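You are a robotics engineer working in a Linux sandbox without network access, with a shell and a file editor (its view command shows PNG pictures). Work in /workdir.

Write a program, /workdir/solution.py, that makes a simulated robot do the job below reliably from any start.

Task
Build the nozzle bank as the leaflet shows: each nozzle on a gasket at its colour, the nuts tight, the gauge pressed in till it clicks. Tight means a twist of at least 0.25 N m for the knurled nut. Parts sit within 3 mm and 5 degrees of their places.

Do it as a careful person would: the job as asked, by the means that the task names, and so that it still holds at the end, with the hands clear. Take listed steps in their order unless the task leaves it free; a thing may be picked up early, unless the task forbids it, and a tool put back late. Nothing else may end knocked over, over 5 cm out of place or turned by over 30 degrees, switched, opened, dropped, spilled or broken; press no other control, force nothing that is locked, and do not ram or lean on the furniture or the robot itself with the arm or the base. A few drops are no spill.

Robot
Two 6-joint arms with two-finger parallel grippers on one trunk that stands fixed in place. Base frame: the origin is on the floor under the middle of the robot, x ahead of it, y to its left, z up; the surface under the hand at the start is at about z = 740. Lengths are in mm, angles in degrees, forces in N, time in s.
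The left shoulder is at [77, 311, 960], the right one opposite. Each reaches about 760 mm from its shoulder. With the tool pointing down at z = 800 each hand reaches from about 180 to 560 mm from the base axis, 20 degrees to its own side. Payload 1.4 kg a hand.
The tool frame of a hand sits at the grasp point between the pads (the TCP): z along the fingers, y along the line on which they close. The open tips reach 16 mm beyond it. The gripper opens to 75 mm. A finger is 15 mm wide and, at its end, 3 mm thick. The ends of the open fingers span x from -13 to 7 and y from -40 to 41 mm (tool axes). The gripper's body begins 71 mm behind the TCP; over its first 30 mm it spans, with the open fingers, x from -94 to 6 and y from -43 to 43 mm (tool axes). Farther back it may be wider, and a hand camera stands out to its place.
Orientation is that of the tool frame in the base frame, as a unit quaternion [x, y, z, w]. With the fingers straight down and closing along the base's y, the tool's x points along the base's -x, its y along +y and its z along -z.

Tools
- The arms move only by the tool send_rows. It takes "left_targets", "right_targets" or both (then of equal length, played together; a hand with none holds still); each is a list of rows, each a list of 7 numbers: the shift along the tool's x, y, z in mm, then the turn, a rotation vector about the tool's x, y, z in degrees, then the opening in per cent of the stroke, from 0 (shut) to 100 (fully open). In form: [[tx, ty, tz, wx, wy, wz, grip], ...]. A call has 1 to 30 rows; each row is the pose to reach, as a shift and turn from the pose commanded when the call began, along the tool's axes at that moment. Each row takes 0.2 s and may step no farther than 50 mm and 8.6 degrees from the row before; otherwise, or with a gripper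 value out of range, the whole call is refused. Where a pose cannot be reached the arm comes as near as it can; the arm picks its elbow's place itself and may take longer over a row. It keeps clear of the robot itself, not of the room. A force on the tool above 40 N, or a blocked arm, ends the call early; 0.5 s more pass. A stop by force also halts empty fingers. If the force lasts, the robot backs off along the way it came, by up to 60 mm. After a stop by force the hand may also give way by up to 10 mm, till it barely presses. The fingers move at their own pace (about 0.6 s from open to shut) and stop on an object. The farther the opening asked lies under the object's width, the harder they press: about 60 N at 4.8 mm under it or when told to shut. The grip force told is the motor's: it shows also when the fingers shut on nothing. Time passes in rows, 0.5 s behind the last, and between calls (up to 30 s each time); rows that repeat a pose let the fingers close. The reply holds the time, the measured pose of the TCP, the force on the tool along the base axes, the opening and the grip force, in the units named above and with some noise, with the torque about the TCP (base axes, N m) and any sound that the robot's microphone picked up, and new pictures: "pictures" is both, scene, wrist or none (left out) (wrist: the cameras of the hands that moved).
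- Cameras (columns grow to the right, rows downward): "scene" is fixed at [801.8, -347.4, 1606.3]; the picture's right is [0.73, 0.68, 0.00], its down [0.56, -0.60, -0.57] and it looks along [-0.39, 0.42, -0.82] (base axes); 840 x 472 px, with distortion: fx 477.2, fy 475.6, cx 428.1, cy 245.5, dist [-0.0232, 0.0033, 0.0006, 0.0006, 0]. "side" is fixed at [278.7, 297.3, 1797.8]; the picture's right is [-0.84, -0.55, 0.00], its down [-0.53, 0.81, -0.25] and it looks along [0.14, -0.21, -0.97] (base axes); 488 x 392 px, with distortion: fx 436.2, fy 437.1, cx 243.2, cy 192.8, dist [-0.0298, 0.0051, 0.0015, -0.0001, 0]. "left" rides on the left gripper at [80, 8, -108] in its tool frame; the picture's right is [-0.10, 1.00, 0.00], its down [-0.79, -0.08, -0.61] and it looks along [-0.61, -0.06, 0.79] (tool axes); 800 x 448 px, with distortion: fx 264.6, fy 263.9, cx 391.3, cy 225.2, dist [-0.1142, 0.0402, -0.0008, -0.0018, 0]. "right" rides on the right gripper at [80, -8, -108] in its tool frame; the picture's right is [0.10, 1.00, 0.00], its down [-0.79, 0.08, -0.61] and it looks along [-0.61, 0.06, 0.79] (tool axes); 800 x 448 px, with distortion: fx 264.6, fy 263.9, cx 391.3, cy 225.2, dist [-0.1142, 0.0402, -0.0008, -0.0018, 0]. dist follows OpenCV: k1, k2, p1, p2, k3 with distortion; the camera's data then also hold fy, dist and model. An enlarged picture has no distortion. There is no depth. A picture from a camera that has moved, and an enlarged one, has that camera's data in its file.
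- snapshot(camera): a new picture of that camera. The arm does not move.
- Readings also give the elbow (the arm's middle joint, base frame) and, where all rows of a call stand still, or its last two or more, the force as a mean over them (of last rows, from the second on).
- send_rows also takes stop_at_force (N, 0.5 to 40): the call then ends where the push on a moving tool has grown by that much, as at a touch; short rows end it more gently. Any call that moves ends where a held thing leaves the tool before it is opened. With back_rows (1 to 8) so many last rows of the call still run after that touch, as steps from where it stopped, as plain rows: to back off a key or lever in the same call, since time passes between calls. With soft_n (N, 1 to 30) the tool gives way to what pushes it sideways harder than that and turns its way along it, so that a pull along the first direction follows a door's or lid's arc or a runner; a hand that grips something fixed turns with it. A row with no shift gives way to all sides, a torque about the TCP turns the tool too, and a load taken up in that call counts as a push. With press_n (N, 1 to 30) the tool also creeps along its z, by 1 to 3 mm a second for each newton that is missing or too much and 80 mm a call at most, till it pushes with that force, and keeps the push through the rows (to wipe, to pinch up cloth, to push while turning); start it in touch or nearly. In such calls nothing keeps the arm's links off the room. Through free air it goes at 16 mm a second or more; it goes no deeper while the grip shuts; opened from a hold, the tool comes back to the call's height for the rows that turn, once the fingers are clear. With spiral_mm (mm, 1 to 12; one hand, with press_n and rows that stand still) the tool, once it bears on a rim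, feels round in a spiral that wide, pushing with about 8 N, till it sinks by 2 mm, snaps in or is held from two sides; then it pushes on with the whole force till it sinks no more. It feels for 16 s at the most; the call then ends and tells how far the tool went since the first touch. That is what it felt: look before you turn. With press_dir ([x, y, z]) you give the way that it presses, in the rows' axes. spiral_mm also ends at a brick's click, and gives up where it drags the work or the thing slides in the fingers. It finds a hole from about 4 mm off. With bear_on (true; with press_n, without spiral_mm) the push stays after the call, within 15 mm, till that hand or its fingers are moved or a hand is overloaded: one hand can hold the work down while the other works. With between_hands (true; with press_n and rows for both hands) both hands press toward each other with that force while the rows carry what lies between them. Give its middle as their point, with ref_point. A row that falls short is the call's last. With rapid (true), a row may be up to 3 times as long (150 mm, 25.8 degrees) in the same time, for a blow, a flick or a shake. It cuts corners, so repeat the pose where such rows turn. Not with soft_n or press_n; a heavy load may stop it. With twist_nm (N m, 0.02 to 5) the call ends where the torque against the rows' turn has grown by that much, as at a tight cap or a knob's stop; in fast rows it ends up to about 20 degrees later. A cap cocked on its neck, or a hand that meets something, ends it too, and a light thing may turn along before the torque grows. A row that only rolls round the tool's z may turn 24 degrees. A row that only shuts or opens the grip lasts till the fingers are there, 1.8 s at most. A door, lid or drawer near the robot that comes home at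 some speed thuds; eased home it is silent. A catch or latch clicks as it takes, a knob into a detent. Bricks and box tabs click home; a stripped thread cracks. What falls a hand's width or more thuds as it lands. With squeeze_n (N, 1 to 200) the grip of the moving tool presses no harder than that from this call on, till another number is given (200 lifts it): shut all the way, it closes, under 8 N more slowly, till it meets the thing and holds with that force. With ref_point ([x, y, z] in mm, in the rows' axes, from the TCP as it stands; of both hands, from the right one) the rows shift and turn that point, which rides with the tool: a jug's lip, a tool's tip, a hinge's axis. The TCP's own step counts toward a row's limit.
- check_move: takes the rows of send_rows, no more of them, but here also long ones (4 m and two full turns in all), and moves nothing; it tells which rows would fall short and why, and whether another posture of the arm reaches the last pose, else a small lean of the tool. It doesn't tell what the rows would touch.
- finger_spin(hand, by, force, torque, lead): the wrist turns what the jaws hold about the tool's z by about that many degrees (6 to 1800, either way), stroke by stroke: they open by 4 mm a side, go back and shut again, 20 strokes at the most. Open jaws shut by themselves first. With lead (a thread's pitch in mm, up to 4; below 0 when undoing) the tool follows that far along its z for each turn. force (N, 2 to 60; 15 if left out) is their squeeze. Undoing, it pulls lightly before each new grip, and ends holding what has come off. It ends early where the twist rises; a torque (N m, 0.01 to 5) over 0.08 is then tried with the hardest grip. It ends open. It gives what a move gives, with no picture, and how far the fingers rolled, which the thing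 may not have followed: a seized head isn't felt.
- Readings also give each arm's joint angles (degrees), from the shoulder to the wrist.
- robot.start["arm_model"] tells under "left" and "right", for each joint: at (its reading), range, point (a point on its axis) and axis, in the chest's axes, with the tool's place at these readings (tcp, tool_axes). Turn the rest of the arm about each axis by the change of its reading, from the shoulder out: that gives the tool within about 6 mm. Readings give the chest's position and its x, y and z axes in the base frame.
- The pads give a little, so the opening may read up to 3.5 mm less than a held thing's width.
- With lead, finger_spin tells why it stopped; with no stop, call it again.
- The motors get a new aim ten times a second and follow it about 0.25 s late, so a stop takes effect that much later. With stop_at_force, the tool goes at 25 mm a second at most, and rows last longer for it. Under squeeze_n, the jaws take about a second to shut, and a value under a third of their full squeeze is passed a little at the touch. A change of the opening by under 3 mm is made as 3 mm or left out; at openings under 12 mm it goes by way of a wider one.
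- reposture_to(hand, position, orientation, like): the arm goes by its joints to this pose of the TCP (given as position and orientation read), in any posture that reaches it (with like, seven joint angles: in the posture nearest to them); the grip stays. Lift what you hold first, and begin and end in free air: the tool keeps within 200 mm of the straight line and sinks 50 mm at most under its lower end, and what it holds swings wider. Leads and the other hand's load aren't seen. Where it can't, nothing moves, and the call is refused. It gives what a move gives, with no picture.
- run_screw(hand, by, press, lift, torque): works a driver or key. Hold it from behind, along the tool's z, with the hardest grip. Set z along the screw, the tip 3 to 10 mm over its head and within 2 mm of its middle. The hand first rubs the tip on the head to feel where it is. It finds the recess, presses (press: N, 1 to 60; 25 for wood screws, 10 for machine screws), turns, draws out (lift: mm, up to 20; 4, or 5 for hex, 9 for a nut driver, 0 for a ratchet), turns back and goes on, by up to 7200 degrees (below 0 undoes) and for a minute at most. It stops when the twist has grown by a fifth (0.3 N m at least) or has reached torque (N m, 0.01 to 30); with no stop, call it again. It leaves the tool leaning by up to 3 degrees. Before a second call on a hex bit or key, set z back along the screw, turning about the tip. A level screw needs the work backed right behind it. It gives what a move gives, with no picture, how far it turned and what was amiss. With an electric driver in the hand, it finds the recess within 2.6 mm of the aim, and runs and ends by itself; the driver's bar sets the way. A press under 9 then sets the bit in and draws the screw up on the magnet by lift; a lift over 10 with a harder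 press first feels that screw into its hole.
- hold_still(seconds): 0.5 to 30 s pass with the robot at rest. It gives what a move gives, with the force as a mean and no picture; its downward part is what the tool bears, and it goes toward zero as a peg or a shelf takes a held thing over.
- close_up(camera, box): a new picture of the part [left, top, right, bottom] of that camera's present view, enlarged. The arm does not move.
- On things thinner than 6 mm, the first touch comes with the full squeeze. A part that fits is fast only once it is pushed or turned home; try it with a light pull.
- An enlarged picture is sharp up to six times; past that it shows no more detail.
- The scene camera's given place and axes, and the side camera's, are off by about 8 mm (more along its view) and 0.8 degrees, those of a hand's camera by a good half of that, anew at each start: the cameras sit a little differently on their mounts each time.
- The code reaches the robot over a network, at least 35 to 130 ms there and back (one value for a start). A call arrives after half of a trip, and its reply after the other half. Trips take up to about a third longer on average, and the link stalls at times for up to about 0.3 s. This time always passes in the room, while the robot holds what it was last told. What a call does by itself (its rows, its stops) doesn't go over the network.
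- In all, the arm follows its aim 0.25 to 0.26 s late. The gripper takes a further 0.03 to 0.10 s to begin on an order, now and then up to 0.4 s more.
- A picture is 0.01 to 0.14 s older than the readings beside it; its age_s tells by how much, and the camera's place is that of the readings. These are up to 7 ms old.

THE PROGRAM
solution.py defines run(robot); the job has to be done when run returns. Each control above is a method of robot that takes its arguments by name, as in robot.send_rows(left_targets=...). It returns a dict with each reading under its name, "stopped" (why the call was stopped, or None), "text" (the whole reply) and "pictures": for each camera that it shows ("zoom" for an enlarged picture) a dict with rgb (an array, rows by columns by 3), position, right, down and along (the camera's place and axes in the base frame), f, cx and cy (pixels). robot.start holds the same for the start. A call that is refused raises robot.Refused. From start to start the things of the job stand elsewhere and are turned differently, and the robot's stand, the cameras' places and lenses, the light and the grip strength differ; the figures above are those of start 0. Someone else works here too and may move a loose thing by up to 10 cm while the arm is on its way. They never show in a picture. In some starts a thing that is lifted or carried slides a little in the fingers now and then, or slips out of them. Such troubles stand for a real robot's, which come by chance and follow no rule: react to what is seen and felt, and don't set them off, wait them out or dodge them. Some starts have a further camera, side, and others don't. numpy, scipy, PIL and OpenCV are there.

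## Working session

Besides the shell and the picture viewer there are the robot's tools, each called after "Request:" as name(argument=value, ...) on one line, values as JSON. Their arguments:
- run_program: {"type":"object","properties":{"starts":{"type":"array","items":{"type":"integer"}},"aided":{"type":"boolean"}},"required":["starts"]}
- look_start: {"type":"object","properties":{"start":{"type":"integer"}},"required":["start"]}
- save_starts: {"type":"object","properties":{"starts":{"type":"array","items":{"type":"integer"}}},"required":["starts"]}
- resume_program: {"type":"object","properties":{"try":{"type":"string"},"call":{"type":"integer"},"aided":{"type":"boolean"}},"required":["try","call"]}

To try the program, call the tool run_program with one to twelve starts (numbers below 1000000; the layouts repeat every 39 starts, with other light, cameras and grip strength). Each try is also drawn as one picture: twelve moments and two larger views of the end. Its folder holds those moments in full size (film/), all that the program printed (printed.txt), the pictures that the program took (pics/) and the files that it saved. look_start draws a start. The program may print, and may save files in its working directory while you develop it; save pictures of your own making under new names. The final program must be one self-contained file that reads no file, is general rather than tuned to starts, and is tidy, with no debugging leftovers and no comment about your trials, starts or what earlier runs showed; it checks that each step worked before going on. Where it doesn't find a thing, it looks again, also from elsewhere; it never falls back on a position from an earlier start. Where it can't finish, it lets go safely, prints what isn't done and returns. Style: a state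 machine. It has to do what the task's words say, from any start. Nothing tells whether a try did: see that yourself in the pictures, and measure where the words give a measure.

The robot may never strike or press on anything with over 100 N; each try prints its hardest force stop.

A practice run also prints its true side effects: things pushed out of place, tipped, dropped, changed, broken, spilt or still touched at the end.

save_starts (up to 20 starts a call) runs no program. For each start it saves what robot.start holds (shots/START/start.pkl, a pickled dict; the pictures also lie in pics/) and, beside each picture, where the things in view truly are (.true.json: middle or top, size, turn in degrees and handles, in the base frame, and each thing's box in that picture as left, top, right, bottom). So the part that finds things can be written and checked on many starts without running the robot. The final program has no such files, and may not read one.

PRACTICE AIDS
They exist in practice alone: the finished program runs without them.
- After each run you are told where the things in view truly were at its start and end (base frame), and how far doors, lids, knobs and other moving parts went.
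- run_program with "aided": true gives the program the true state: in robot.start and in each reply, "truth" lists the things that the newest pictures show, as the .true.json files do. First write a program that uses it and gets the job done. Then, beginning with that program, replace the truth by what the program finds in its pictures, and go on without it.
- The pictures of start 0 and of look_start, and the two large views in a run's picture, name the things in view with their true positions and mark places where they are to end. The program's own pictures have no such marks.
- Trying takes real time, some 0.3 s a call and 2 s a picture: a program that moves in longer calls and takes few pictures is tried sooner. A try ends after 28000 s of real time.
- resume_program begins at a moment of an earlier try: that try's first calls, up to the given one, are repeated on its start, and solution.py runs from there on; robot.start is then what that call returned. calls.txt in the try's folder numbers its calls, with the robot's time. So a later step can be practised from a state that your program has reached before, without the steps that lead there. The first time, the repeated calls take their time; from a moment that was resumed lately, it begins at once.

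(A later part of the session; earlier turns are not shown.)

```bash
cd /workdir && cat src/g_plan.py
```

```text
# ---------------------------------------------------------------------------- planning

LOOK_BACK = 45   # how far back along the fingers a hand stands to look at its work
SPIN_LEAN = 10   # the tilt that keeps the fingers' wide ends off the next nozzle while a nut is turned
BLIND_LEAN = -36  # the camera looks along a part's axis here, and cannot tell how it is tilted
BLOCK_WEIGHT = 15.0
MOST_DROOP = 15  # degrees that a load may bend the arm before the robot takes it for blocked


class Seat:
    """A part's place on the block, by three heights of its underside.

    At entry it meets its guide, under caught it can only go on, and at height it is home.
    Play is the width within which the guide takes it.
    """

    MEASURES = {GASKET: (SPIGOT_TOP, 57, BOSS_TOP, 1.2), NUT: (96, 53, 47.5, 1.5), GAUGE: (SOCKET_TOP, 46, 38, 2.6)}

    def __init__(self, port, shape):
        self.port, self.x = port, PORT_X.get(port, SOCKET_X)
        self.entry, self.caught, self.height, self.play = self.MEASURES.get(shape, (SPIGOT_TOP, 57, 53.7, 1.8))

    def pose(self, block, height=None):
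        return block.pose @ Pose([self.x, PORT_Y, self.height if height is None else height])


class Holds:
    """The ways for an arm to have its fingers round a thing at a pose, each with a cost."""

    def __init__(self, world, arm, thing, pose, rise=22, leans=None):
        self.world, self.arm, self.thing, grip = world, arm, thing, thing.grip
        if thing.shape is not BLOCK:
            pose = Pose(pose.p, about(Z, azimuth(pose.axis)) @ about(Y, pose.tilt))
        leans, spins = grid(leans or grip.leans, range(0, 360, 10)).T
        tools = pose @ grip.in_hand(leans, spins).inverse()
        wrist = tools.p + tools.R @ [-44, 0, -180] - arm.base
        roll = wrap(azimuth(tools.R[..., 1]) - 90 - azimuth(wrist))
        keep = (tools.tilt > 117) & (abs(tools.R[:, 2, 1]) < 0.42) & (abs(roll) < 125) & (norm(wrist) < 620)
        self.leans, self.spins, self.tools = leans[keep], spins[keep], tools[keep]
        self.costs, self.links = np.zeros(keep.sum()), np.zeros((keep.sum(), 6))
        self.demand(lambda tools: tools.shifted(rise * Z))
        self.demand(lambda tools: tools.shifted(-LOOK_BACK * tools.axis))
        self.demand(lambda tools: tools)
        if len(self):
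            lowest = self.tools(hand_shape(round(grip.width)).fingers)
            sunk = (world.ground(lowest) - lowest[..., 2]).max(1)
            self.costs += (180 - self.tools.tilt) / 25 + 3 * abs(self.tools.R[:, 2, 1]) + sunk.clip(0)
            self.costs += 3 * (abs(self.leans - BLIND_LEAN) < 20) + self.stretch(500)
            self.keep(sunk < 4.5)

    def __len__(self):
        return len(self.costs)

    def stretch(self, easy):
        """A cost for reaching farther than is easy, where the arm sticks and jumps most."""
        reach = norm((self.tools.p - self.arm.base)[:, :2])
        return ((reach - easy).clip(0) / 40) ** 2 + ((50 - self.links[:, 2]).clip(0) / 16) ** 2

    def keep(self, chosen):
        for name in ("leans", "spins", "tools", "costs", "links"):
            setattr(self, name, getattr(self, name)[chosen])

    def demand(self, moved):
        """Keeps the holds for which the arm reaches the moved tool poses with room to spare."""
        grip = self.thing.grip
        if len(self):
            room = self.world.clearance(moved(self.tools), grip.opening, self.thing, give=grip.give)
            self.costs += np.clip(1 - room / 10, 0, 1) ** 2
            self.keep(room > 0)
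        if len(self):
            self.links, reached = self.arm.solve(moved(self.tools), self.links if self.links.any() else None)
            self.costs += self.arm.strain(self.links)
            self.keep(reached & self.arm.clears_itself(self.links, grip.opening))


# One move of a thing: the arm, and the tool at both ends. A part may end on a seat; the block is held at a port.
Transfer = namedtuple("Transfer", "arm take put cost seat port", defaults=(None, "blue"))


class Planner:
    def __init__(self, world, arms):
        self.world, self.arms = world, arms
        self.shoulder_limit = 20.0   # N m that a shoulder is asked to bear

    def holds(self, part, pose, rise=22):
        """For each arm, its holds on the part if that stood at the pose."""
        home, part.pose = part.pose, pose
        found = [Holds(self.world, arm, part, pose, rise) for arm in self.arms]
        part.pose = home
        return found

    def holds_at(self, part, seat):
        """The holds at a seat. Those that look across the block, not along it, cost less."""
        block = self.world.block
        found = self.holds(part, seat.pose(block), seat.entry - seat.height + 20)
        for holds in found:
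            holds.costs += abs(holds.tools.R[..., 0] @ block.pose.R[:, 0]) + holds.stretch(460)
        return found

    @staticmethod
    def pair(takes, puts, slack, seat=None):
        """The cheapest transfer whose leans at both ends differ by no more than the slack."""
        found = []
        for a, b in zip(takes, puts):
            gaps = abs(wrap(a.leans[:, None] - b.leans))
            costs = np.where(gaps <= slack, a.costs[:, None] + b.costs + gaps / 4, np.inf)
            if np.isfinite(costs).any():
                k, n = np.unravel_index(costs.argmin(), costs.shape)
                found.append(Transfer(a.arm, a.tools[k], b.tools[n], costs[k, n], seat))
        return min(found, key=lambda transfer: transfer.cost, default=None)

    def free_spots(self, part, avoid=()):
        """Open, level places in easy reach and well apart, the best first."""
        spots = grid(np.arange(290, 521, 15), np.arange(-480, 481, 15), [755])
        others = [t for t in self.world.things([part, self.world.board]) + list(avoid)]
        stands = self.world.board.pose([*BoardShape.POSTS, BoardShape.HOLDER])
        gaps = [t.shape.distance(t.pose.inverse()(spots)) - 15 * (t.shape is BLOCK) for t in others]
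        gaps = np.min(gaps + [norm(spots - stand) - 13 for stand in stands], 0)
        reach = np.min([norm((spots - arm.base)[:, :2]) for arm in self.arms], 0)
        level_ground = self.world.ground(spots, 38) == self.world.ground(spots, -30)
        costs = 3 * (90 - gaps).clip(0) + 2 * (abs(reach - 350) - 50).clip(0) + 0.4 * norm(spots - part.middle)
        chosen = []
        for k in np.argsort(costs):
            if gaps[k] > 45 and level_ground[k] and all(norm(spots[k] - spot) > 75 for spot in chosen):
                chosen.append(spots[k])
        return chosen[:12]

    def next_transfer(self, part, seat, avoid=()):
        """Brings the part to its seat, or to a better stand first; with no seat, out of the way."""
        takes = self.holds(part, part.pose)
        if not any(map(len, takes)):
            return None
        goal = self.holds_at(part, seat) if seat else None
        direct = self.pair(takes, goal, 0, seat) if seat else None
        if direct and direct.cost < 9:
            return direct
        slack = 0 if part.shape is GAUGE else 13
        spots, stands = self.free_spots(part, avoid), []
        for spot in spots:
            stands.append(self.holds(part, self.world.rest(part.shape, spot)))
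            first = self.pair(takes, stands[-1], slack)
            second = self.pair(stands[-1], goal, 0) if seat else first
            if first and second and (not direct or max(first.cost, second.cost) < direct.cost - 1.5):
                return first
        if direct or part.pose.tilt < 30:
            return direct
        for spot, tilt, towards in product(spots[:4], part.shape.rests[1:], range(0, 360, 45)):
            lying = self.holds(part, self.world.rest(part.shape, spot, tilt, towards))
            first = self.pair(takes, lying, 13)
            if first and (not seat or any(self.pair(lying, stand, slack) for stand in stands)):
                return first
        return None

    def spin(self, nut):
        """The best stroke for a nut on its port: the arm, the tool at its start, and its angle."""
        strokes = []
        for arm in self.arms:
            holds = Holds(self.world, arm, nut, Pose(nut.pose.p - 3 * Z), leans=[SPIN_LEAN])
            holds.keep(abs(holds.links[:, 5]) < 108)
            holds.keep(np.argsort(-wrap(holds.tools.yaw - 180 - azimuth(nut.pose.p - arm.base))))
            for run in np.split(np.arange(len(holds)), 1 + np.flatnonzero(abs(wrap(np.diff(holds.spins))) > 11)):
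                if len(run) > 4:
                    span = 10 * (len(run) - 1)
                    strokes.append((span / (3 + holds.costs[run].mean()), arm, holds.tools[run[0]], span))
        return max(strokes, key=lambda stroke: stroke[0])[1:] if strokes else None

    def lookout(self, port):
        """The arm and the tool pose that show a port best."""
        holds = self.holds_at(Thing("nut", NUT), Seat(port, NUT))
        found = self.pair(holds, holds, 0)
        return found and (found.arm, found.take.shifted(15 * Z - LOOK_BACK * found.take.axis))

    def put_away(self, arm):
        """A tool pose at which the arm can stand or lay what it holds on the bench."""
        part = arm.held
        lean = azimuth(-part.in_hand.axis[[2, 0]])
        for tilt, spot in product(part.shape.rests, self.free_spots(part)):
            for towards in range(0, 360 if tilt % 180 else 1, 90):
                holds = Holds(self.world, arm, part, self.world.rest(part.shape, spot, tilt, towards), leans=[lean])
                if len(holds):
                    return holds.tools[holds.costs.argmin()]
        return None

    # The block.

    def in_reach(self, poses, spare=0):
        """How hard these poses of the block are to work at; infinite where a nut cannot be spun."""
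        ports = poses([[x, PORT_Y, 0] for x in (*PORT_X.values(), SOCKET_X)])
        reach = np.array([norm((ports - arm.base)[..., :2]) for arm in self.arms])
        near_beam = ports[..., 0] - self.world.fixtures[0].middle[0]
        fine = (reach.min(0)[..., :4].max(-1) < 465 - spare) & (near_beam.min(-1) > 85 + spare)
        costs = (reach - 500).clip(0).sum((0, -1)) / 120 + (140 - near_beam).clip(0).sum(-1) / 70
        return np.where(fine, costs, np.inf)

    def block_is_handy(self):
        pose, built_on = self.world.block.pose, any(nozzle.port for nozzle in self.world.nozzles)
        return built_on or pose.tilt < 2 and np.isfinite(self.in_reach(pose))

    def stations(self):
        """Places for the block on the table before the board, the best first, with the parts in the way."""
        block, parts = self.world.block, self.world.loose()
        quarter = 90 * np.sign(block.pose.yaw)
        x, y, yaw = grid(np.arange(260, 400, 8), np.arange(-140, 141, 14), quarter + np.arange(-32, 33, 8)).T
        poses = Pose(np.c_[x, y, np.full(len(x), TABLE_Z)], about(Z, yaw))
        corners = self.world.board.pose.inverse()(poses(grid([-163, 184], [-32, 32], [0])))[..., 0]
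        costs = self.in_reach(poses, 12) + abs(wrap(yaw - block.pose.yaw)) / 40
        costs[(corners.max(1) > -BoardShape.HALF[0] - 14) | (corners.min(1) < TABLE_FRONT + 15)] = np.inf
        gaps = BLOCK.distance(poses.inverse()([p.middle for p in parts])) - [p.shape.reach for p in parts]
        weights = np.array([9 if p.shape is GAUGE else 4 for p in parts])
        costs += (np.where(gaps < 16, 1, 0.4 * (1 - gaps / 45).clip(0)) * weights).sum(1)
        return [(poses[k], [p for p, gap in zip(parts, gaps[k]) if gap < 16])
                for k in np.argsort(costs)[:25] if np.isfinite(costs[k])]

    def carry_height(self, station):
        """How high the block's underside must be on its way to a station."""
        start, hull = self.world.block.pose, BLOCK.hull[BLOCK.hull[:, 2] < 8]
        way = start.moved(np.linspace(0, 1, 16)[:, None] * station.minus(start))(hull).reshape(-1, 3)
        below = [p for p in self.world.loose() if norm((way - p.middle)[:, :2]).min() < p.shape.reach + 45]
        return max([BOARD_Z + 20] + [p.pose(p.shape.hull)[:, 2].max() for p in below]) + 28

    def block_holds(self, arm, pose, port="blue"):
        """Holds on the block by a boss. Those that close along the block cost less."""
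        block = self.world.block
        block.grip = BOSS_GRIPS[port]
        holds = Holds(self.world, arm, block, pose, 4)
        holds.costs += (45 - holds.links[:, 2]).clip(0) / 12 + 2.5 * np.cos(np.radians(holds.spins)) ** 2
        return holds

    def block_transfer(self, station):
        """The best way to carry the block to a station, if it is near enough to be lifted."""
        block, height, found = self.world.block, self.carry_height(station), []
        move = station @ block.pose.inverse()
        for arm in self.arms:
            holds = self.block_holds(arm, block.pose)
            spare = self.shoulder_limit - arm.chain.torques(holds.links, BLOCK_WEIGHT)[:, 1]
            holds.costs += 2 * (1 - spare).clip(0)
            holds.keep((spare > 0) & (arm.droop(holds.links, BLOCK_WEIGHT) < MOST_DROOP))
            holds.demand(lambda tools: tools.shifted((height - block.pose.p[2]) * Z))
            holds.demand(lambda tools: (move @ tools).shifted((height - TABLE_Z) * Z))
            holds.demand(lambda tools: (move @ tools).shifted(-15 * X))
            if len(holds):
                k = holds.costs.argmin()
                found.append(Transfer(arm, holds.tools[k], move @ holds.tools[k], holds.costs[k]))
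        return min(found, key=lambda transfer: transfer.cost, default=None)

    def slideways(self):
        """Places on the board that the block can be slid to, nearer to an arm, with the parts in the way."""
        world, start = self.world, self.world.block.pose
        askew = wrap(2 * (world.board.pose.yaw + 90 - start.yaw)) / 2
        steps = grid(np.arange(-150, 1, 10), np.arange(-180, 181, 20), [0], [0], [0], askew * np.array([0, 0.5, 1]))
        ways = start.moved(steps[:, None] * np.linspace(0.2, 1, 5)[:, None]).inverse()

        def gaps(point):
            return BLOCK.distance(apply(ways.R, point) + ways.p).min(1)

        ends = start.moved(steps)
        reach = np.min([norm((ends.p - arm.base)[:, :2]) for arm in self.arms], 0)
        costs = (reach - 500).clip(0) / 10 + norm(steps[:, :2]) / 60 + abs(steps[:, 5]) / 20
        costs[reach > min(norm((start.p - arm.base)[:2]) for arm in self.arms) - 12] = np.inf
        for stand in world.board.pose([*BoardShape.POSTS, BoardShape.HOLDER]):
            costs[gaps(stand) < min(30, BLOCK.distance(start.inverse()(stand)))] = np.inf
        costs[world.ground(ends.p, -45) != world.ground(start.p)] = np.inf
        parts = world.loose()
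        blocked = np.array([gaps(part.middle) < part.shape.reach + 8 for part in parts]).T
        costs += 3 * blocked.sum(1)
        return [(ends[k], [part for part, hit in zip(parts, blocked[k]) if hit])
                for k in np.argsort(costs)[:12] if np.isfinite(costs[k])]

    def block_slide(self, end):
        """The best way to slide the block to a place, by any of its bosses."""
        block, found = self.world.block, []
        move = end @ block.pose.inverse()
        for arm, port in product(self.arms, PORT_X):
            holds = self.block_holds(arm, block.pose, port)
            holds.demand(lambda tools: move @ tools)
            if len(holds):
                k = holds.costs.argmin()
                cost = holds.costs[k] + abs(PORT_X[port]) / 60
                found.append(Transfer(arm, holds.tools[k], move @ holds.tools[k], cost, port=port))
        return min(found, key=lambda transfer: transfer.cost, default=None)
```

```bash
cd /workdir && cat src/h_skills.py
```

```text
# ---------------------------------------------------------------------------- skills

# Where a hand looks from, for the left arm: x, y, z, yaw, tilt and opening.
SURVEY = [(330, 330, 950, -5, 0, 75), (280, 250, 915, -20, -20, 50), (400, 440, 900, 5, 5, 30),
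          (520, 380, 920, -10, 22, 70), (470, 260, 900, -40, 25, 60), (330, 90, 890, -50, -10, 40),
          (420, 60, 900, -20, 20, 75), (330, -40, 890, -20, 12, 55), (310, 200, 890, 35, -8, 35)]
SURVEY_SHIFTS = [(0, 0, 0, 0, 0, 0), (-15, 45, 0, 25, -8, 0), (15, -25, 5, -25, 4, 0)]
PARK = (270, 460, 980, 35, 0)
NUT_PITCH, NUT_DOWN = 2.0, 41.5      # the thread's lead, and the height of a nut that is screwed down
SNUG, TIGHT = 0.21, 0.50             # torque readings, which include some 0.1 N m of the wrist's friction
CORNERS = grid([-1, 1], [-1, 1], [-1, 1])


class Lost(Setback):
    """A thing is not where it was thought to be."""


class Hand:
    """What one arm can do at the bench."""

    def __init__(self, arm, world):
        self.arm, self.world, self.parked = arm, world, False

    def go(self, tool):
        links, reached = self.arm.solve(tool)
        if not reached:
            raise Setback(f"the {self.arm.name} arm does not reach that far")
        self.parked = False
        self.world.travel(self.arm, links)

    def post(self, x, y, z, yaw, tilt):
        return Pose([x, self.arm.side * y, z], tool_axes(self.arm.side * yaw, tilt))

    def park(self):
        if not self.parked:
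            self.go(self.post(*PARK))
            self.parked = True

    # Looking.

    def survey(self, round_number):
        """Views of this arm's side of the bench; the first ones also calibrate the arm."""
        shots = []
        for *place, opening in np.add(SURVEY, SURVEY_SHIFTS[round_number % len(SURVEY_SHIFTS)]):
            tool = self.post(*place)
            if self.arm.solve(tool)[1] and self.world.clearance(tool, 75) > 12:
                self.arm.grip = opening / 0.75
                self.go(tool)
                shots.append(self.arm.shoot())
        if len(self.arm.sightings) < 5:
            self.calibrate(shots)
        return [self.arm.view_of(shot) for shot in shots]

    def calibrate(self, shots):
        arm, board = self.arm, self.world.board.pose
        arm.find_mount(shots)
        for shot in shots:
            view, count = arm.view_of(shot), len(arm.sightings)
            spread = np.array([15, 15, 10, 3, 3, 4]) * (1 if count == 0 else 0.4 if count < 3 else 0.2)
            matcher = Matcher([Sight(view, STOCKED_BOARD, [(BEAM, Pose())])], view.camera.p)
            fit = matcher.find([board], spread, 500 if count else 2500, 3)
            if fit.score > 0.55 and fit.shown > (0.15 if count else 0.5):
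                arm.calibrate(shot, board @ fit.pose.inverse() @ view.camera, fit.information)
        if len(arm.sightings) < 5:
            raise Lost(f"the {arm.name} camera has not found the board")

    def covers(self, thing):
        held = self.arm.held
        return self.world.covers([thing]) + ([(held.shape, self.arm.tool @ held.in_hand)] if held else [])

    def find_block(self, views, spread=2.5):
        block = self.world.block
        matcher = Matcher([Sight(view, BLOCK, self.covers(block)) for view in views])
        lean = 0.25 if block.pose.tilt < 1.5 else 2
        fit = matcher.find([block.pose], [spread, spread, 1.5, lean, lean, 0.4 * spread], int(160 * spread))
        if fit.score < FOUND - 0.07:
            raise Lost("the block is not where it was")
        self.world.place_block(fit.pose)

    def find_loose(self, part):
        """Looks at a loose part once more."""
        matcher = Matcher([Sight(self.arm.look().crop(part.middle, 50), part.shape, self.covers(part))])
        lean = 1.5 if self.world.at_rest(part.shape, part.pose) else 6
        spin = 6 * (20 < part.pose.tilt < 160)
        fit = matcher.find([part.pose], [4, 4, 0.25 * lean + 0.5, lean, lean, spin])
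        if fit.score < FOUND - 0.1:
            self.world.doubts.append(part.middle)
            raise Lost(f"the {part.name} is not where it was")
        rest = self.world.at_rest(part.shape, fit.pose)
        part.pose = matcher.refine(rest, rest, np.array([3, 3, 0.1, 0.1, 0.1, spin])).pose if rest else fit.pose

    def find_in_hand(self, view):
        """Finds where the held thing sits in the fingers now, and tells whether it did."""
        thing = self.arm.held
        sight = Sight(view.within(self.arm.tool), thing.shape)
        pivot = thing.in_hand(thing.grip.point)
        guesses = [thing.in_hand.moved(np.r_[0, 0, 0, roll * Y], pivot) for roll in (0, -18, 18)]
        fit = Matcher([sight], pivot).find(guesses, [3, 0.5, 3, 2, 7, 2], 600, 3)
        if fit.score > FOUND - 0.07:
            thing.in_hand = fit.pose
        return fit.score > FOUND - 0.07

    def look_closely(self, *places):
        """A view and an enlarged one of some places on or over the block."""
        wide = self.arm.look()
        return wide, self.arm.zoom(np.vstack([place + 25 * CORNERS for place in places]))

    def inspect(self, port, suspects):
        """Notes which of the suspects, the lowest first, sit on a port as they should.

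        What lies under a part that is fast cannot have moved; what lies over a gap has to come off.
        """
        block = self.world.block
        for part in suspects:
            part.port, part.pose = port, part.pose if part.port else Seat(port, part.shape).pose(block)
        middle = Seat(port, NUT).pose(block, 62).p
        wide, close = self.look_closely(middle)
        self.find_block([wide, close.crop(middle, 60)])
        for part in reversed(suspects):
            covered = part.shape is GASKET and any(other.pose is not None for other in suspects[1:])
            if not covered and not self.sits(part, close) and not suspects[-1].fast:
                part.pose, part.port = self.find_cocked(part, close), None
        for lower, upper in zip(suspects, suspects[1:]):
            upper.port = lower.port and upper.port

    def sits(self, part, view):
        """Whether the view shows a part on its port, level and at the right height."""
        block, seat = self.world.block, Seat(part.port, part.shape)
        matcher = Matcher([Sight(view.crop(part.middle, 42, 4), part.shape, self.covers(part))])
        guess = seat.pose(block, 44.5 if part.shape is NUT else None)
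        fit = matcher.find([guess], [0.25, 0.25, 3, 1.5, 1.5, 0])
        off = seat.pose(block).inverse() @ fit.pose
        low, high = {GASKET: (-1.8, 6), NUT: (-9, 5), GAUGE: (-4, 6)}.get(part.shape, (-3, 4.5))
        if fit.score < FOUND - 0.04 or norm(off.p[:2]) > 2.2 or off.tilt > 6 or not low < off.p[2] < high:
            return False
        height = seat.height
        if part.shape is NUT:
            height = np.clip(height + off.p[2], NUT_DOWN, height)
            part.fast &= height < NUT_DOWN + 4.7
        part.pose = seat.pose(block, height)
        return True

    def find_cocked(self, part, view):
        """The pose of a part that hangs askew on its port, if it does."""
        block, seat = self.world.block, Seat(part.port, part.shape)
        view = view.crop(seat.pose(block, seat.entry)(part.shape.middle), 50)
        guesses = [seat.pose(block, height) @ Pose(R=turn(tilt * heading(towards)))
                   for height in np.arange(seat.entry, seat.height, -12) - 3
                   for tilt, towards in [(0, 0), *product([20], range(0, 360, 60))]]
        fit = Matcher([Sight(view, part.shape, self.covers(part))]).find(guesses, [2, 2, 2.5, 7, 7, 0], 400, 4)
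        off = seat.pose(block).inverse() @ fit.pose
        bare_boss = part.shape is GASKET and off.tilt < 8
        return fit.pose if fit.score > FOUND and norm(off.p[:2]) < 10 and off.p[2] > 1.5 and not bare_boss else None

    # Taking and letting go.

    def tool_for(self, pose, like):
        """The tool pose, close to another, that has the held thing stand at a pose."""
        in_hand = self.arm.held.in_hand
        axes = swing(like.R @ in_hand.axis, pose.axis) @ like.R
        return Pose(pose.p - axes @ in_hand.p, axes)

    def holding(self):
        held = self.arm.held
        return bool(held) and self.arm.grip == 0 and -4 < self.arm.opening - held.grip.width < 3.5

    def check_hold(self):
        if not self.holding():
            raise Lost(f"the {self.arm.held.name} is not in the fingers")

    def reach_round(self, thing, tool):
        """Brings the open fingers round a thing, after a last look at it."""
        arm, grip, planned = self.arm, thing.grip, thing.pose
        way_in = tool.shifted(-np.outer([0, 0.3, 0.6, 1], LOOK_BACK * tool.axis))
        roomy = self.world.clearance(way_in, grip.opening + 12, thing, give=grip.give).min() > 3
        arm.grip = (grip.opening + 12 * roomy) / 0.75
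        self.go(way_in[-1])
        if thing.shape is BLOCK or thing.port:
            self.find_block([arm.look()])
        else:
            self.find_loose(thing)
        if norm(thing.pose(grip.point) - planned(grip.point)) > 12 or angle(planned.axis, thing.pose.axis) > 14:
            raise Setback(f"the {thing.name} stands a little differently")
        axes = swing(planned.axis, thing.pose.axis) @ tool.R
        tool = aim = Pose(thing.pose(grip.point) - axes @ grip.pad, axes)
        for leeway in (0, 1, 2):
            arm.settle(tool.shifted(-grip.above * tool.axis), -12 * tool.axis, 1.1, grip.pad)
            arm.slide(aim, 4)
            miss = tool(grip.pad) - arm.tool(grip.pad)
            if (abs(miss @ axes) - leeway < [3, 3.5, 3]).all():
                return tool
            aim = aim.shifted(np.clip(0.6 * miss, -3, 3))
        raise Lost(f"the fingers do not get round the {thing.name}")

    def take(self, thing, tool):
        arm, grip = self.arm, thing.grip
        self.reach_round(thing, tool)
        arm.set_opening(0, squeeze_n=grip.squeeze)
        in_hand = arm.tool.inverse() @ thing.pose
        thing.in_hand = in_hand.shifted(-in_hand(grip.point)[1] * Y)
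        arm.held, thing.port = thing, None
        self.check_hold()

    def pick(self, part, tool):
        """Takes a part up, at first with a light pull. A gauge that stays in its port is pressed home."""
        arm, port = self.arm, part.port
        on_block = self.world.room(part.pose.p[None], [self.world.block]) < 8
        self.take(part, tool)
        start, way_out = arm.tool, self.world.way_out(part)
        arm.slide(start.shifted(LIGHT_PULL * Z), 5)
        self.check_hold()
        if on_block and arm.tool.p[2] < start.p[2] + 6:
            arm.slide(start, 5)
            if port:
                self.press()
            self.let_go()
            part.port, part.fast = port, bool(port)
            raise Lost(f"the {part.name} does not come up")
        if way_out > LIGHT_PULL:
            arm.slide(start.shifted(way_out * Z), 5)

    def let_go(self):
        arm, thing = self.arm, self.arm.held
        pose = arm.tool @ thing.in_hand
        if thing.shape is BLOCK:
            self.world.place_block(self.world.grounded(BLOCK, level(*pose.p, pose.yaw)))
        else:
            thing.pose = pose if self.holding() else None
        thing.in_hand, arm.held, arm.load = None, None, 0.0
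        arm.release(thing.grip.opening)

    def step_back(self):
        tool = self.arm.tool
        self.arm.slide(tool.shifted(-LOOK_BACK * tool.axis), 6)

    def set_down(self, tool):
        """Stands or lays the held part on the bench, with the tool about at that pose."""
        arm, part = self.arm, self.arm.held
        self.go(tool.shifted(22 * Z))
        self.check_hold()
        self.find_in_hand(arm.look().crop((arm.tool @ part.in_hand)(part.shape.middle), 45))
        pose = tool @ part.in_hand
        if pose.tilt < 25:
            upright = self.tool_for(Pose(pose.p), tool)
            tool = upright if arm.solve(upright)[1] and self.world.clearance(upright, arm.opening) > 0 else tool
            pose = tool @ part.in_hand
        arm.slide(tool.shifted(self.world.grounded(part.shape, pose).p - pose.p - 3 * Z), 3, hold=2)
        self.let_go()
        self.step_back()
        tilt = min(part.shape.rests, key=lambda rest: abs(rest - part.pose.tilt))
        part.pose = self.world.rest(part.shape, part.middle, tilt, azimuth(part.pose.axis))
        self.find_loose(part)

    # Work on the block.

    def insert(self, seat, like):
        """Lowers the held part over its guide, if need be at spots all round; tells whether it is caught."""
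        arm, part, block = self.arm, self.arm.held, self.world.block
        self.go(self.tool_for(seat.pose(block, seat.entry + 16), like))
        self.check_hold()
        held, place = (arm.tool @ part.in_hand)(part.shape.middle), seat.pose(block).p
        wide, close = self.look_closely(held, place)
        if not self.find_in_hand(close.crop(held, 40, 4)):
            raise Setback(f"the {part.name} does not sit in the fingers as it should")
        self.find_block([wide, close.crop(place, 60)])
        over, home = (self.tool_for(seat.pose(block, height), like)
                      for height in (seat.entry + 4, seat.height + 0.6 * part.grip.give - 1))
        for offset in (0, *seat.play * heading([0, 180, 60, 240, 120, 300])):
            arm.settle(over.shifted(offset), 12 * Z, 0.65, part.in_hand.p)
            arm.slide(home.shifted(offset), 3)
            if self.height_on_block() <= seat.caught:
                return True
        arm.slide(over.shifted(12 * Z), 5)
        return False

    def height_on_block(self):
        return (self.world.block.pose.inverse() @ self.arm.tool @ self.arm.held.in_hand).p[2]

    def seat_part(self, seat, like):
        arm, part = self.arm, self.arm.held
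        arm.heard = ""
        if not any(self.insert(seat, like) for _ in range(2)):
            raise Setback(f"the {part.name} does not go on")
        part.fast = part.shape is GAUGE and self.press()
        self.let_go()
        self.step_back()
        self.check_port(seat.port, part)

    def check_port(self, port, newcomer=None):
        suspects = [part for part in self.world.parts if part.port == port or part is newcomer]
        self.inspect(port, suspects)
        for part in suspects:
            if not part.port:
                raise (Lost if part.pose is None else Setback)(f"the {part.name} does not sit on its place")

    def press(self):
        """Pushes the held gauge down, harder and harder, and tells whether it clicked."""
        arm, force = self.arm, 0
        with suppress(Setback):
            goal = arm.straight(arm.tool.shifted(-3 * Z), 5)[-1]
            while force < 32 and not self.clicked():
                arm.follow([goal] * 5, -np.linspace(force, force + 8, 6)[1:, None] * Z)
                force += 8
            arm.follow([arm.links] * 6, -np.linspace(force, 0, 7)[1:, None] * Z)
        return self.clicked()

    def clicked(self):
        return "snap" in self.arm.heard or "click" in self.arm.heard

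    def swung(self, tool, nut, first, last):
        """Link angles that take the tool round the nut, from one clockwise turn to another."""
        turns = np.linspace(first, last, int(abs(last - first) / 6.6) + 2)[1:]
        path, reached = self.arm.solve(tool.moved(np.outer(turns, np.r_[0, 0, 0, -Z]), nut.pose.p))
        if not reached.all():
            raise Setback(f"the {self.arm.name} arm has no room to turn the nut")
        return path

    def stroke(self, nut, ends, squeeze, limit):
        """Turns the nut to one angle after another; tells how far, and whether the twist passed the limit."""
        arm = self.arm
        arm.set_opening(0, squeeze_n=squeeze)
        if abs(arm.opening - GRIPS[NUT].width) > 3:
            raise Setback("the fingers have missed the nut")
        start, turned = arm.tool, 0.0
        for end in ends:
            arm.follow(self.swung(start, nut, turned, end), -3 * Z)
            turned, resists = end, arm.reply[f"{arm.name}_moment"][2] > limit
            if resists:
                break
        arm.release(GRIPS[NUT].opening)
        return turned, resists

    def tighten(self, nut, tool, span):
        """Runs a nut down stroke by stroke, then twists it tight in small steps with the hardest grip."""
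        arm, block, seat = self.arm, self.world.block, Seat(nut.port, NUT)
        tool, snug = self.reach_round(nut, tool), False
        for count in range(int(1500 / span) + 6):
            if snug:
                (turned, nut.fast), snug = self.stroke(nut, np.arange(3, 22, 1.5), 200, TIGHT), False
            else:
                turned, snug = self.stroke(nut, np.linspace(20, span, int(span / 55) + 2), 32, SNUG)
                snug |= count * span > 1250
            if nut.fast:
                break
            sunk = min(turned * NUT_PITCH / 360, (nut.pose.p - seat.pose(block, NUT_DOWN).p)[2])
            nut.pose, tool = nut.pose.shifted(-sunk * Z), tool.shifted(-sunk * Z)
            back = self.swung(tool.shifted(6 * Z), nut, turned, 0)
            arm.follow([*back, *arm.straight(tool, 3.5, back[-1])], learn=True)
        self.step_back()
        self.check_port(nut.port)
        if not nut.fast:
            raise Setback("the nut has not come tight")

    # The block.

    def slide_block(self, tool):
        """Draws the held block over the bench, easing its weight and leaning against its friction."""
        arm = self.arm
        tool = Pose(np.r_[tool.p[:2], arm.tool.p[2]], tool.R)
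        start, way = self.world.block.pose, unit(tool.p - arm.tool.p)
        for force in (8, 11, 13):
            path = np.vstack([[arm.links] * 4, arm.straight(tool, 5)])
            shares = np.minimum(np.arange(1, len(path) + 1) / 4, 1) if force == 8 else np.ones(len(path))
            arm.follow(path, np.outer(shares, 6 * Z + force * way), hold=3)
            self.check_hold()
            if (tool.p - arm.tool.p) @ way < 6:
                break
        self.leave_block()
        if norm(self.world.block.pose.p - start.p) < 6:
            raise Setback("the block does not slide")

    def lift_block(self, height):
        """Takes up the block's weight and raises it, at first only a little, to see that it comes."""
        arm, start = self.arm, self.arm.tool
        goal, arm.load = start.shifted((height - self.world.block.pose.p[2]) * Z), BLOCK_WEIGHT
        path = np.vstack([[arm.links] * 6, arm.straight(start.shifted(28 * Z), 4)])
        arm.follow(path, (np.arange(1, len(path) + 1) / 6 - 1).clip(None, 0)[:, None] * arm.load * Z)
        if arm.tool.p[2] < start.p[2] + 4:
            raise Setback("the block is too heavy at this reach")
        arm.follow(arm.straight(goal, 4, path[-1]))
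        self.check_hold()
        self.find_in_hand(arm.look())
        arm.load += np.clip(0.2 * (goal.p - arm.tool.p)[2], 0, 4)

    def carry_block(self, station, like, height):
        arm = self.arm
        arm.slide(self.tool_for(station.shifted((height - TABLE_Z) * Z), like), 10)
        self.check_hold()
        self.find_in_hand(arm.look())
        upright = self.tool_for(station, like)
        links, reached = arm.solve(upright)
        self.lower_block(upright if reached and arm.clears_itself(links, arm.opening) else like)

    def lower_block(self, tool):
        """Lowers the block, and hands its weight over to the bench before letting go."""
        arm = self.arm
        path = arm.straight(tool.shifted(-3 * Z), 4)
        shares = np.r_[np.zeros(len(path)), np.linspace(0, 1, 8)]
        arm.follow([*path, *[path[-1]] * 8], -shares[:, None] * arm.load * Z)
        self.leave_block()

    def leave_block(self):
        self.let_go()
        self.step_back()
        self.find_block([self.arm.look()], 12)

    def put_down_here(self):
        """Lowers whatever is held straight down, till it rests on something, and lets go."""
        arm, thing = self.arm, self.arm.held
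        tool = arm.tool.shifted(-self.world.way_down(thing, arm.tool @ thing.in_hand) * Z)
        if thing.shape is BLOCK:
            return self.lower_block(tool)
        arm.slide(tool, 4)
        self.let_go()
        self.step_back()
```

```bash
cd /workdir && cat src/i_job.py src/e_world.py
```

```text
# ---------------------------------------------------------------------------- the job

MOST_SETBACKS, MOST_IN_A_ROW, MOST_ROUNDS = 40, 7, 30


class Job:
    """The state machine. Each state is a method that returns the next one, or None at the end."""

    def __init__(self, robot):
        self.robot, self.arms = robot, [Arm(robot, name) for name in ("left", "right")]
        self.world = self.planner = self.hand = self.part = self.seat = self.transfer = self.station = None
        self.hands, self.candidates, self.setbacks, self.rounds = [], [], Counter(), Counter()
        self.surveys = self.recoveries = 0
        self.lost = False

    def run(self):
        state = self.find_bench
        while state:
            try:
                state = state()
            except (Setback, self.robot.Refused) as setback:
                print(f"Setback: {setback}")
                state = self.after(setback, state)
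        undone = self.undone()
        print("Not done: " + "; ".join(undone) if undone else "The nozzle bank is built.")

    def after(self, setback, state):
        """The state that follows a setback. Setbacks are counted by what was still undone."""
        stage = len(self.undone())
        self.setbacks[stage] += 1
        self.lost |= isinstance(setback, Lost) or self.setbacks[stage] % 3 == 0
        if state == self.fetch_block and self.hand.holding():
            self.planner.shoulder_limit -= 0.8
        if self.setbacks[stage] > MOST_IN_A_ROW + 3:
            return None
        return self.recover if self.world else self.find_bench

    def out_of_tries(self):
        return self.setbacks[len(self.undone())] >= MOST_IN_A_ROW or sum(self.setbacks.values()) >= MOST_SETBACKS

    def steps(self):
        """The leaflet's steps that are still to do, in its order: what to do, with which parts, where."""
        world = self.world
        ports = sorted(PORT_X, key=lambda port: -world.block.pose([PORT_X[port], 0, 0])[1])
        wanted = [(world.gaskets, port) for port in ports]
        wanted += [([nozzle for nozzle in world.nozzles if nozzle.shape is NOZZLES[port]], port) for port in ports]
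        wanted += [(world.nuts, port) for port in ports]
        steps = [("put on", parts, port) for parts, port in wanted if not any(p.port == port for p in parts)]
        steps += [("tighten", world.nuts, port) for port in ports if not any(n.port == port and n.fast for n in world.nuts)]
        return steps + [("press in", [world.gauge], "gauge")] * (not world.gauge.fast)

    def undone(self):
        if not self.world or self.world.block.pose is None:
            return ["find the block, and all that follows"]
        return [f"{action} the {parts[0].name} at the {port} port" for action, parts, port in self.steps()]

    def use(self, arm):
        """The hand of that arm, with the other one out of its way."""
        for hand in self.hands:
            if hand.arm is not arm:
                self.hand = hand
                hand.park()
        self.hand = self.hands[self.arms.index(arm)]
        return self.hand

    def plan_any(self, parts, seat, avoid=()):
        """Plans the next move of the first of these parts that can be moved."""
        for self.part in parts:
            self.transfer = self.planner.next_transfer(self.part, seat, avoid)
            if self.transfer:
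                return True
        return False

    def take_block(self):
        self.world.block.grip = BOSS_GRIPS[self.transfer.port]
        self.use(self.transfer.arm).take(self.world.block, self.transfer.take)
        return self.hand

    # States.

    def find_bench(self):
        cameras = [name for name in ("scene", "side") if name in self.robot.start["pictures"]]
        camera = cameras[sum(self.setbacks.values()) % len(cameras)]
        reply = self.robot.snapshot(camera=camera) if self.setbacks else self.robot.start
        fit = find_board(View.of(reply["pictures"][camera]))
        if fit.score < FOUND:
            raise Lost(f"the {camera} camera does not show the board")
        self.set_up(level(*fit.pose.p[:2], BOARD_Z, fit.pose.yaw))
        return self.survey

    def set_up(self, board):
        self.world = World(board)
        self.planner = Planner(self.world, self.arms)
        self.hands = [Hand(arm, self.world) for arm in self.arms]

    def survey(self):
        """Looks over the whole bench for the block and the loose parts."""
        world = self.world
        self.surveys += 1
        search = Search(world, [view for arm in self.arms for view in self.use(arm).survey(self.surveys - 1)])
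        search.beam()
        fit = search.block()
        if fit.score < FOUND - 0.07:
            raise Lost("the block is nowhere to be seen")
        world.place_block(fit.pose)
        loose = [part for part in world.parts if not part.port]
        for part in loose:
            part.pose = None
        search.parts(loose)
        self.lost = False
        return self.inspect if self.surveys > 1 and self.planner.block_is_handy() else self.choose

    def inspect(self):
        """Looks at every port that has loose parts on it, or that a missing part may have landed on."""
        world = self.world
        for port in (*PORT_X, "gauge"):
            seated = [part for part in world.parts if part.port == port]
            due = [parts for _, parts, place in self.steps() if place == port][:1]
            strays = [part for parts in due for part in parts if part.pose is None][:1]
            view = (seated or strays) and not any(part.fast for part in seated) and self.planner.lookout(port)
            if view:
                hand = self.use(view[0])
                hand.arm.grip = GRIPS[NUT].opening / 0.75
                hand.go(view[1])
                hand.inspect(port, [part for part in world.parts if part in seated + strays])
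                if any(part.pose is None for part in seated):
                    raise Lost(f"a part has left the {port} port")
        return self.choose

    def choose(self):
        """Picks the next step in the leaflet's order."""
        steps = self.steps()
        self.rounds[len(steps)] += 1
        if not steps or self.rounds[len(steps)] > MOST_ROUNDS:
            return self.finish
        if not self.planner.block_is_handy():
            return self.plan_block
        action, self.candidates, port = steps[0]
        self.seat = Seat(port, self.candidates[0].shape)
        if action == "tighten":
            self.part = next(nut for nut in self.candidates if nut.port == port)
            return self.tighten
        return self.plan_part

    def plan_block(self):
        """Finds how to bring the block into easy reach: carried, or at first slid nearer."""
        planner = self.planner
        for places, plan, state in ((planner.stations(), planner.block_transfer, self.fetch_block),
                                    (planner.slideways(), planner.block_slide, self.slide_block)):
            for self.station, blockers in places:
                self.transfer = plan(self.station)
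                if self.transfer and not blockers:
                    return state
                if self.transfer and self.plan_any(blockers[:1], None, [Thing("station", BLOCK, self.station)]):
                    return self.pick
        raise Lost("there is no way to fetch the block")

    def slide_block(self):
        self.take_block().slide_block(self.transfer.put)
        return self.choose

    def fetch_block(self):
        hand, height = self.take_block(), self.planner.carry_height(self.station)
        hand.lift_block(height)
        hand.carry_block(self.station, self.transfer.put, height)
        return self.choose

    def plan_part(self):
        """Finds how to bring a part to its seat. Whatever lies on that seat comes first."""
        place, loose = self.seat.pose(self.world.block).p, self.world.loose()
        on_seat = [part for part in loose if norm((part.middle - place)[:2]) < 34]
        free = [part for part in self.candidates if part in loose or part.port == self.seat.port]
        if not free:
            raise Lost(f"no {self.candidates[0].name} has been found")
        free.sort(key=lambda part: (part not in on_seat, -part.middle[1]))
        if self.plan_any([part for part in on_seat if part not in free], None) or self.plan_any(free, self.seat):
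            return self.pick
        self.world.doubts += [part.middle for part in free]
        raise Lost(f"there is no way to take the {free[0].name}")

    def pick(self):
        self.use(self.transfer.arm).pick(self.part, self.transfer.take)
        return self.fit if self.transfer.seat else self.set_down

    def set_down(self):
        self.hand.set_down(self.transfer.put)
        return self.choose

    def fit(self):
        self.hand.seat_part(self.seat, self.transfer.put)
        return self.choose

    def tighten(self):
        stroke = self.planner.spin(self.part)
        if not stroke:
            raise Lost("there is no room to turn the nut")
        self.use(stroke[0]).tighten(self.part, *stroke[1:])
        return self.choose

    def recover(self):
        """Frees the hand that was at work. What it holds is put away, or failing that put down."""
        hand, arm = self.hand, self.hand.arm
        self.recoveries += 1
        if hand.holding() and self.recoveries < 4:
            tool = self.recoveries == 1 and arm.held.shape is not BLOCK and self.planner.put_away(arm)
            if tool:
                arm.back_off(self.world.way_out(arm.held))
                hand.set_down(tool)
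            else:
                self.lost |= arm.held.shape is not BLOCK
                hand.put_down_here()
        else:
            if arm.held:
                self.lost = True
                hand.let_go()
            elif arm.grip == 0:
                arm.set_opening(arm.opening + 13)
        arm.back_off(30 if arm.tool.p[2] < 850 else 2)
        self.recoveries = 0
        return self.finish if self.out_of_tries() else self.survey if self.lost else self.choose

    def finish(self):
        for self.hand in self.hands:
            self.hand.park()


def run(robot):
    Job(robot).run()


# ---------------------------------------------------------------------------- world

TALLEST_PART = 42
LIGHT_PULL = 22   # a rise that the soft arm turns into some 6 N where a part does not follow


class Grip:
    """How a round thing is taken: across its width, at a point of its own and a point of the pads."""

    def __init__(self, width, point, pad, squeeze, above, give=0, leans=range(-180, 180, 6)):
        self.width, self.squeeze, self.opening = width, squeeze, width + 13
        self.point, self.pad = np.array(point, float), np.array([pad[0], 0, pad[1]])
        self.above = above   # how far back the fingertips are clear of its top
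        self.give = give     # how much sooner they may meet what it lies on
        self.leans = leans   # tilts of the tool against its axis at which the pads meet nothing else of it

    def in_hand(self, lean, spin=0.0):
        """The thing in the tool frame, with the tool so tilted and turned against it."""
        return Pose(self.pad, transposed(tool_axes(spin, lean))) @ Pose(-self.point)


BOSS_GRIPS = {port: Grip(32.5, (x, PORT_Y, 43.5), (1, 10.5), 200, 15, 0, range(0, 47, 4)) for port, x in PORT_X.items()}
GRIPS = {GASKET: Grip(29, 2 * Z, (1.5, 13.8), 12, 7, 3.5), NUT: Grip(40.6, 15.5 * Z, (0.5, 9.5), 25, 16),
         GAUGE: Grip(41, 30 * Z, (0.5, 9.5), 200, 19), BLOCK: BOSS_GRIPS["blue"],
         **{shape: Grip(20, 30 * Z, (0.5, 9.5), 20, 21, 0, range(-120, 91, 6)) for shape in NOZZLES.values()}}


class Thing:
    def __init__(self, name, shape, pose=None):
        self.name, self.shape, self.pose, self.grip = name, shape, pose, GRIPS.get(shape)
        self.in_hand = None   # its pose in the tool frame while it is held
        self.port = None      # where on the block it has been seen to sit
        self.fast = False     # screwed tight or clicked in

    @property
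    def middle(self):
        return self.pose(self.shape.middle)


class World:
    """What is known of the bench, and how much room it leaves a hand."""

    def __init__(self, board):
        self.board = Thing("board", BOARD, board)
        self.fixtures = [Thing("beam", BEAM, Pose()),
                         Thing("leaflet", LEAFLET, board @ Pose([175, 0, -8], about(Y, 18)))]
        self.block = Thing("block", BLOCK)
        self.gaskets = [Thing("gasket", GASKET) for _ in PORT_X]
        self.nozzles = [Thing(f"{colour} nozzle", shape) for colour, shape in NOZZLES.items()]
        self.nuts = [Thing("nut", NUT) for _ in PORT_X]
        self.gauge = Thing("gauge", GAUGE)
        self.parts = [*self.gaskets, *self.nozzles, *self.nuts, self.gauge]
        self.doubts = []   # spots where a part was thought to be, but was not to be had

    def things(self, without=()):
        everything = [self.board, self.block, *self.parts]
        return [t for t in everything if t.pose is not None and not t.in_hand and t not in without]

    def loose(self):
        return [part for part in self.things([self.board, self.block]) if not part.port]

    def place_block(self, pose):
        """Notes a new pose of the block, and of all that sits on it."""
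        for part in self.parts:
            if part.port:
                part.pose = pose @ self.block.pose.inverse() @ part.pose
        self.block.pose = pose

    def covers(self, without=()):
        return [(t.shape, t.pose) for t in self.things([self.board, *without]) + self.fixtures[:1]]

    def ground(self, points, rim=0.0):
        """The height of the table or board under these points."""
        local = self.board.pose.inverse()(points)
        return np.where((abs(local[..., :2]) < BoardShape.HALF[:2] + rim).all(-1), BOARD_Z, TABLE_Z)

    def grounded(self, shape, pose):
        """The pose, raised or lowered till the shape just touches the ground."""
        hull = pose(shape.hull)
        return pose.shifted((self.ground(hull) - hull[:, 2]).max() * Z)

    def rest(self, shape, spot, tilt=0, towards=0):
        """A part at rest with its middle over a spot and its top tilted in a direction."""
        axes = about(Z, towards) @ about(Y, tilt)
        return self.grounded(shape, Pose(spot - axes @ shape.middle, axes))

    def on_edge(self, shape, spot):
        return self.ground(spot, shape.reach + 4) != self.ground(spot, -shape.reach - 4)

    def perches(self, shape, spot):
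        """Other ways for a part to stand about a spot: on a post, in the holder, or half on the board."""
        places = {GASKET: BoardShape.POSTS, GAUGE: [BoardShape.HOLDER]}.get(shape, [])
        poses = [self.board.pose @ Pose(place) for place in places]
        poses = [pose for pose in poses if norm((pose.p - spot)[:2]) < 20]
        if self.on_edge(shape, spot):
            local = self.board.pose.inverse()(spot)
            side = np.argmax((abs(local) - BoardShape.HALF)[:2])
            outward = azimuth(self.board.pose.R[:, side] * local[side])
            poses += [self.rest(shape, spot, 18, outward), self.rest(shape, spot, 18, outward + 180)]
            poses += [Pose(np.r_[spot[:2], z]) for z in (TABLE_Z, BOARD_Z)]
        return poses

    def at_rest(self, shape, pose):
        """The plain way of resting that a fitted pose stands for, if any."""
        middle = pose(shape.middle)
        tilt = min(shape.rests, key=lambda rest: abs(rest - pose.tilt))
        ways = [self.rest(shape, middle, tilt, azimuth(pose.axis)), *self.perches(shape, middle)]
        ways = [way.shifted((middle - way(shape.middle)) * [1, 1, 0]) for way in ways]
        gaps = [norm(way(shape.middle) - middle) / 3.5 + angle(way.axis, pose.axis) / 9 for way in ways]
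        way = ways[np.argmin(gaps)]
        return way if min(gaps) < 1.3 and abs(way.tilt - tilt) < 1 else None

    def room(self, points, things):
        """For each set of points, its least distance to the things, up to 30 mm."""
        room = np.full(points.shape[:-1], 30.0)
        for thing in things:
            near = norm(points - thing.middle) < thing.shape.reach + 30
            if near.any():
                room[near] = np.minimum(room[near], thing.shape.distance(thing.pose.inverse()(points[near])))
        return room.min(-1)

    def way_down(self, thing, pose):
        """How far a thing can sink from a pose till it meets the ground or something on it."""
        hull = pose(thing.shape.hull)
        depths = np.arange(0, max((hull[:, 2] - self.ground(hull)).min(), 0) + 1, 1.0)
        blocked = self.room(hull - depths[:, None, None] * Z, self.things([thing])) < 0
        return depths[np.argmax(blocked)] if blocked.any() else depths[-1]

    def way_out(self, part):
        """How far a part must rise to be clear of what it is stuck on."""
        tops = [other.pose(other.shape.hull)[:, 2].max() for other in self.things([part, self.board, self.block])
                if norm((other.middle - part.middle)[:2]) < 12]
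        return max([LIGHT_PULL] + [top + 12 - part.pose.p[2] for top in tops])

    def clearance(self, tools, opening, taken=None, load=(), give=0.0):
        """The spare room of a hand at these poses, beyond what it needs to be safe.

        The fingers and the points of their load may come close to the ground and to the thing
        that is being taken. They may be stopped by something under them, as far as they give.
        """
        hand = hand_shape(round(opening))
        body, tips = tools(hand.body), tools(np.vstack([hand.fingers, *load])) + give * Z
        return np.min([self.room(body, self.things() + self.fixtures) - 7, body[..., 2].min(-1) - TABLE_Z - 7,
                       self.room(tips, self.things([self.board, taken]) + self.fixtures) - 2.5], 0)

    def lifted(self, arm, links, height):
        """A posture above this one, drawn in or leaned as far as the reach demands."""
        tool = arm.tool_at(links)
        outward = unit((tool.p - arm.base) * [1, 1, 0])
        options = grid([0, 30, 60, 100, 150], [0, 8, 16, 28, 40])
        options = options[np.argsort(options @ [1, 3.1])]
        steps = np.c_[max(0, height - tool.p[2]) * Z - options[:, :1] * outward, options[:, 1:] * np.cross(outward, Z)]
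        steps = np.vstack([steps + np.r_[away * X, 0, 0, 0] for away in (0, 40, 80, 130)])
        tools = tool.moved(steps)
        postures, reached = arm.solve(tools, np.tile(links, (len(steps), 1)))
        reached &= self.room(tools(hand_shape(75).body), self.fixtures) > 15
        return postures[reached][0] if reached.any() else links

    def travel(self, arm, goal):
        """Takes the arm to a posture by the lowest way that clears everything."""
        for height in (0, 835, 865, 905, 955):
            stops = [arm.links, *(self.lifted(arm, q, height) for q in (arm.links, goal) if height), goal]
            path = []
            for a, b in zip(stops, stops[1:]):
                step = arm.tool_at(b).minus(arm.tool_at(a))
                count = int(max(norm(step[:3]) / 30, norm(step[3:]) / 5, abs(b - a).max() / 7)) + 1
                path += list(np.linspace(a, b, count + 1)[1:])
            if self.way_is_roomy(arm, np.array([arm.links, *path])):
                return arm.follow(path, learn=True)
        raise Setback(f"there is no free way for the {arm.name} arm")

    def way_is_roomy(self, arm, path):
        """Whether a quick move keeps well clear, or near its ends as clear as it is there."""
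        tools = arm.tool_at(np.vstack([*np.linspace(path[:-1], path[1:], 3, endpoint=False, axis=1), path[-1]]))
        load = [arm.held.in_hand(arm.held.shape.hull)] if arm.held else []
        lowest = tools(np.vstack([hand_shape(round(arm.opening)).fingers, *load]))[..., 2].min(1)
        room = np.minimum(self.clearance(tools, arm.opening, None, load), lowest - BOARD_Z - TALLEST_PART)
        from_ends = [min(room[end], 0) - 1 + 0.5 * norm((tools.p - tools.p[end])[:, :2]) for end in (0, -1)]
        return (room >= np.minimum(18, np.minimum(*from_ends))).all()
```

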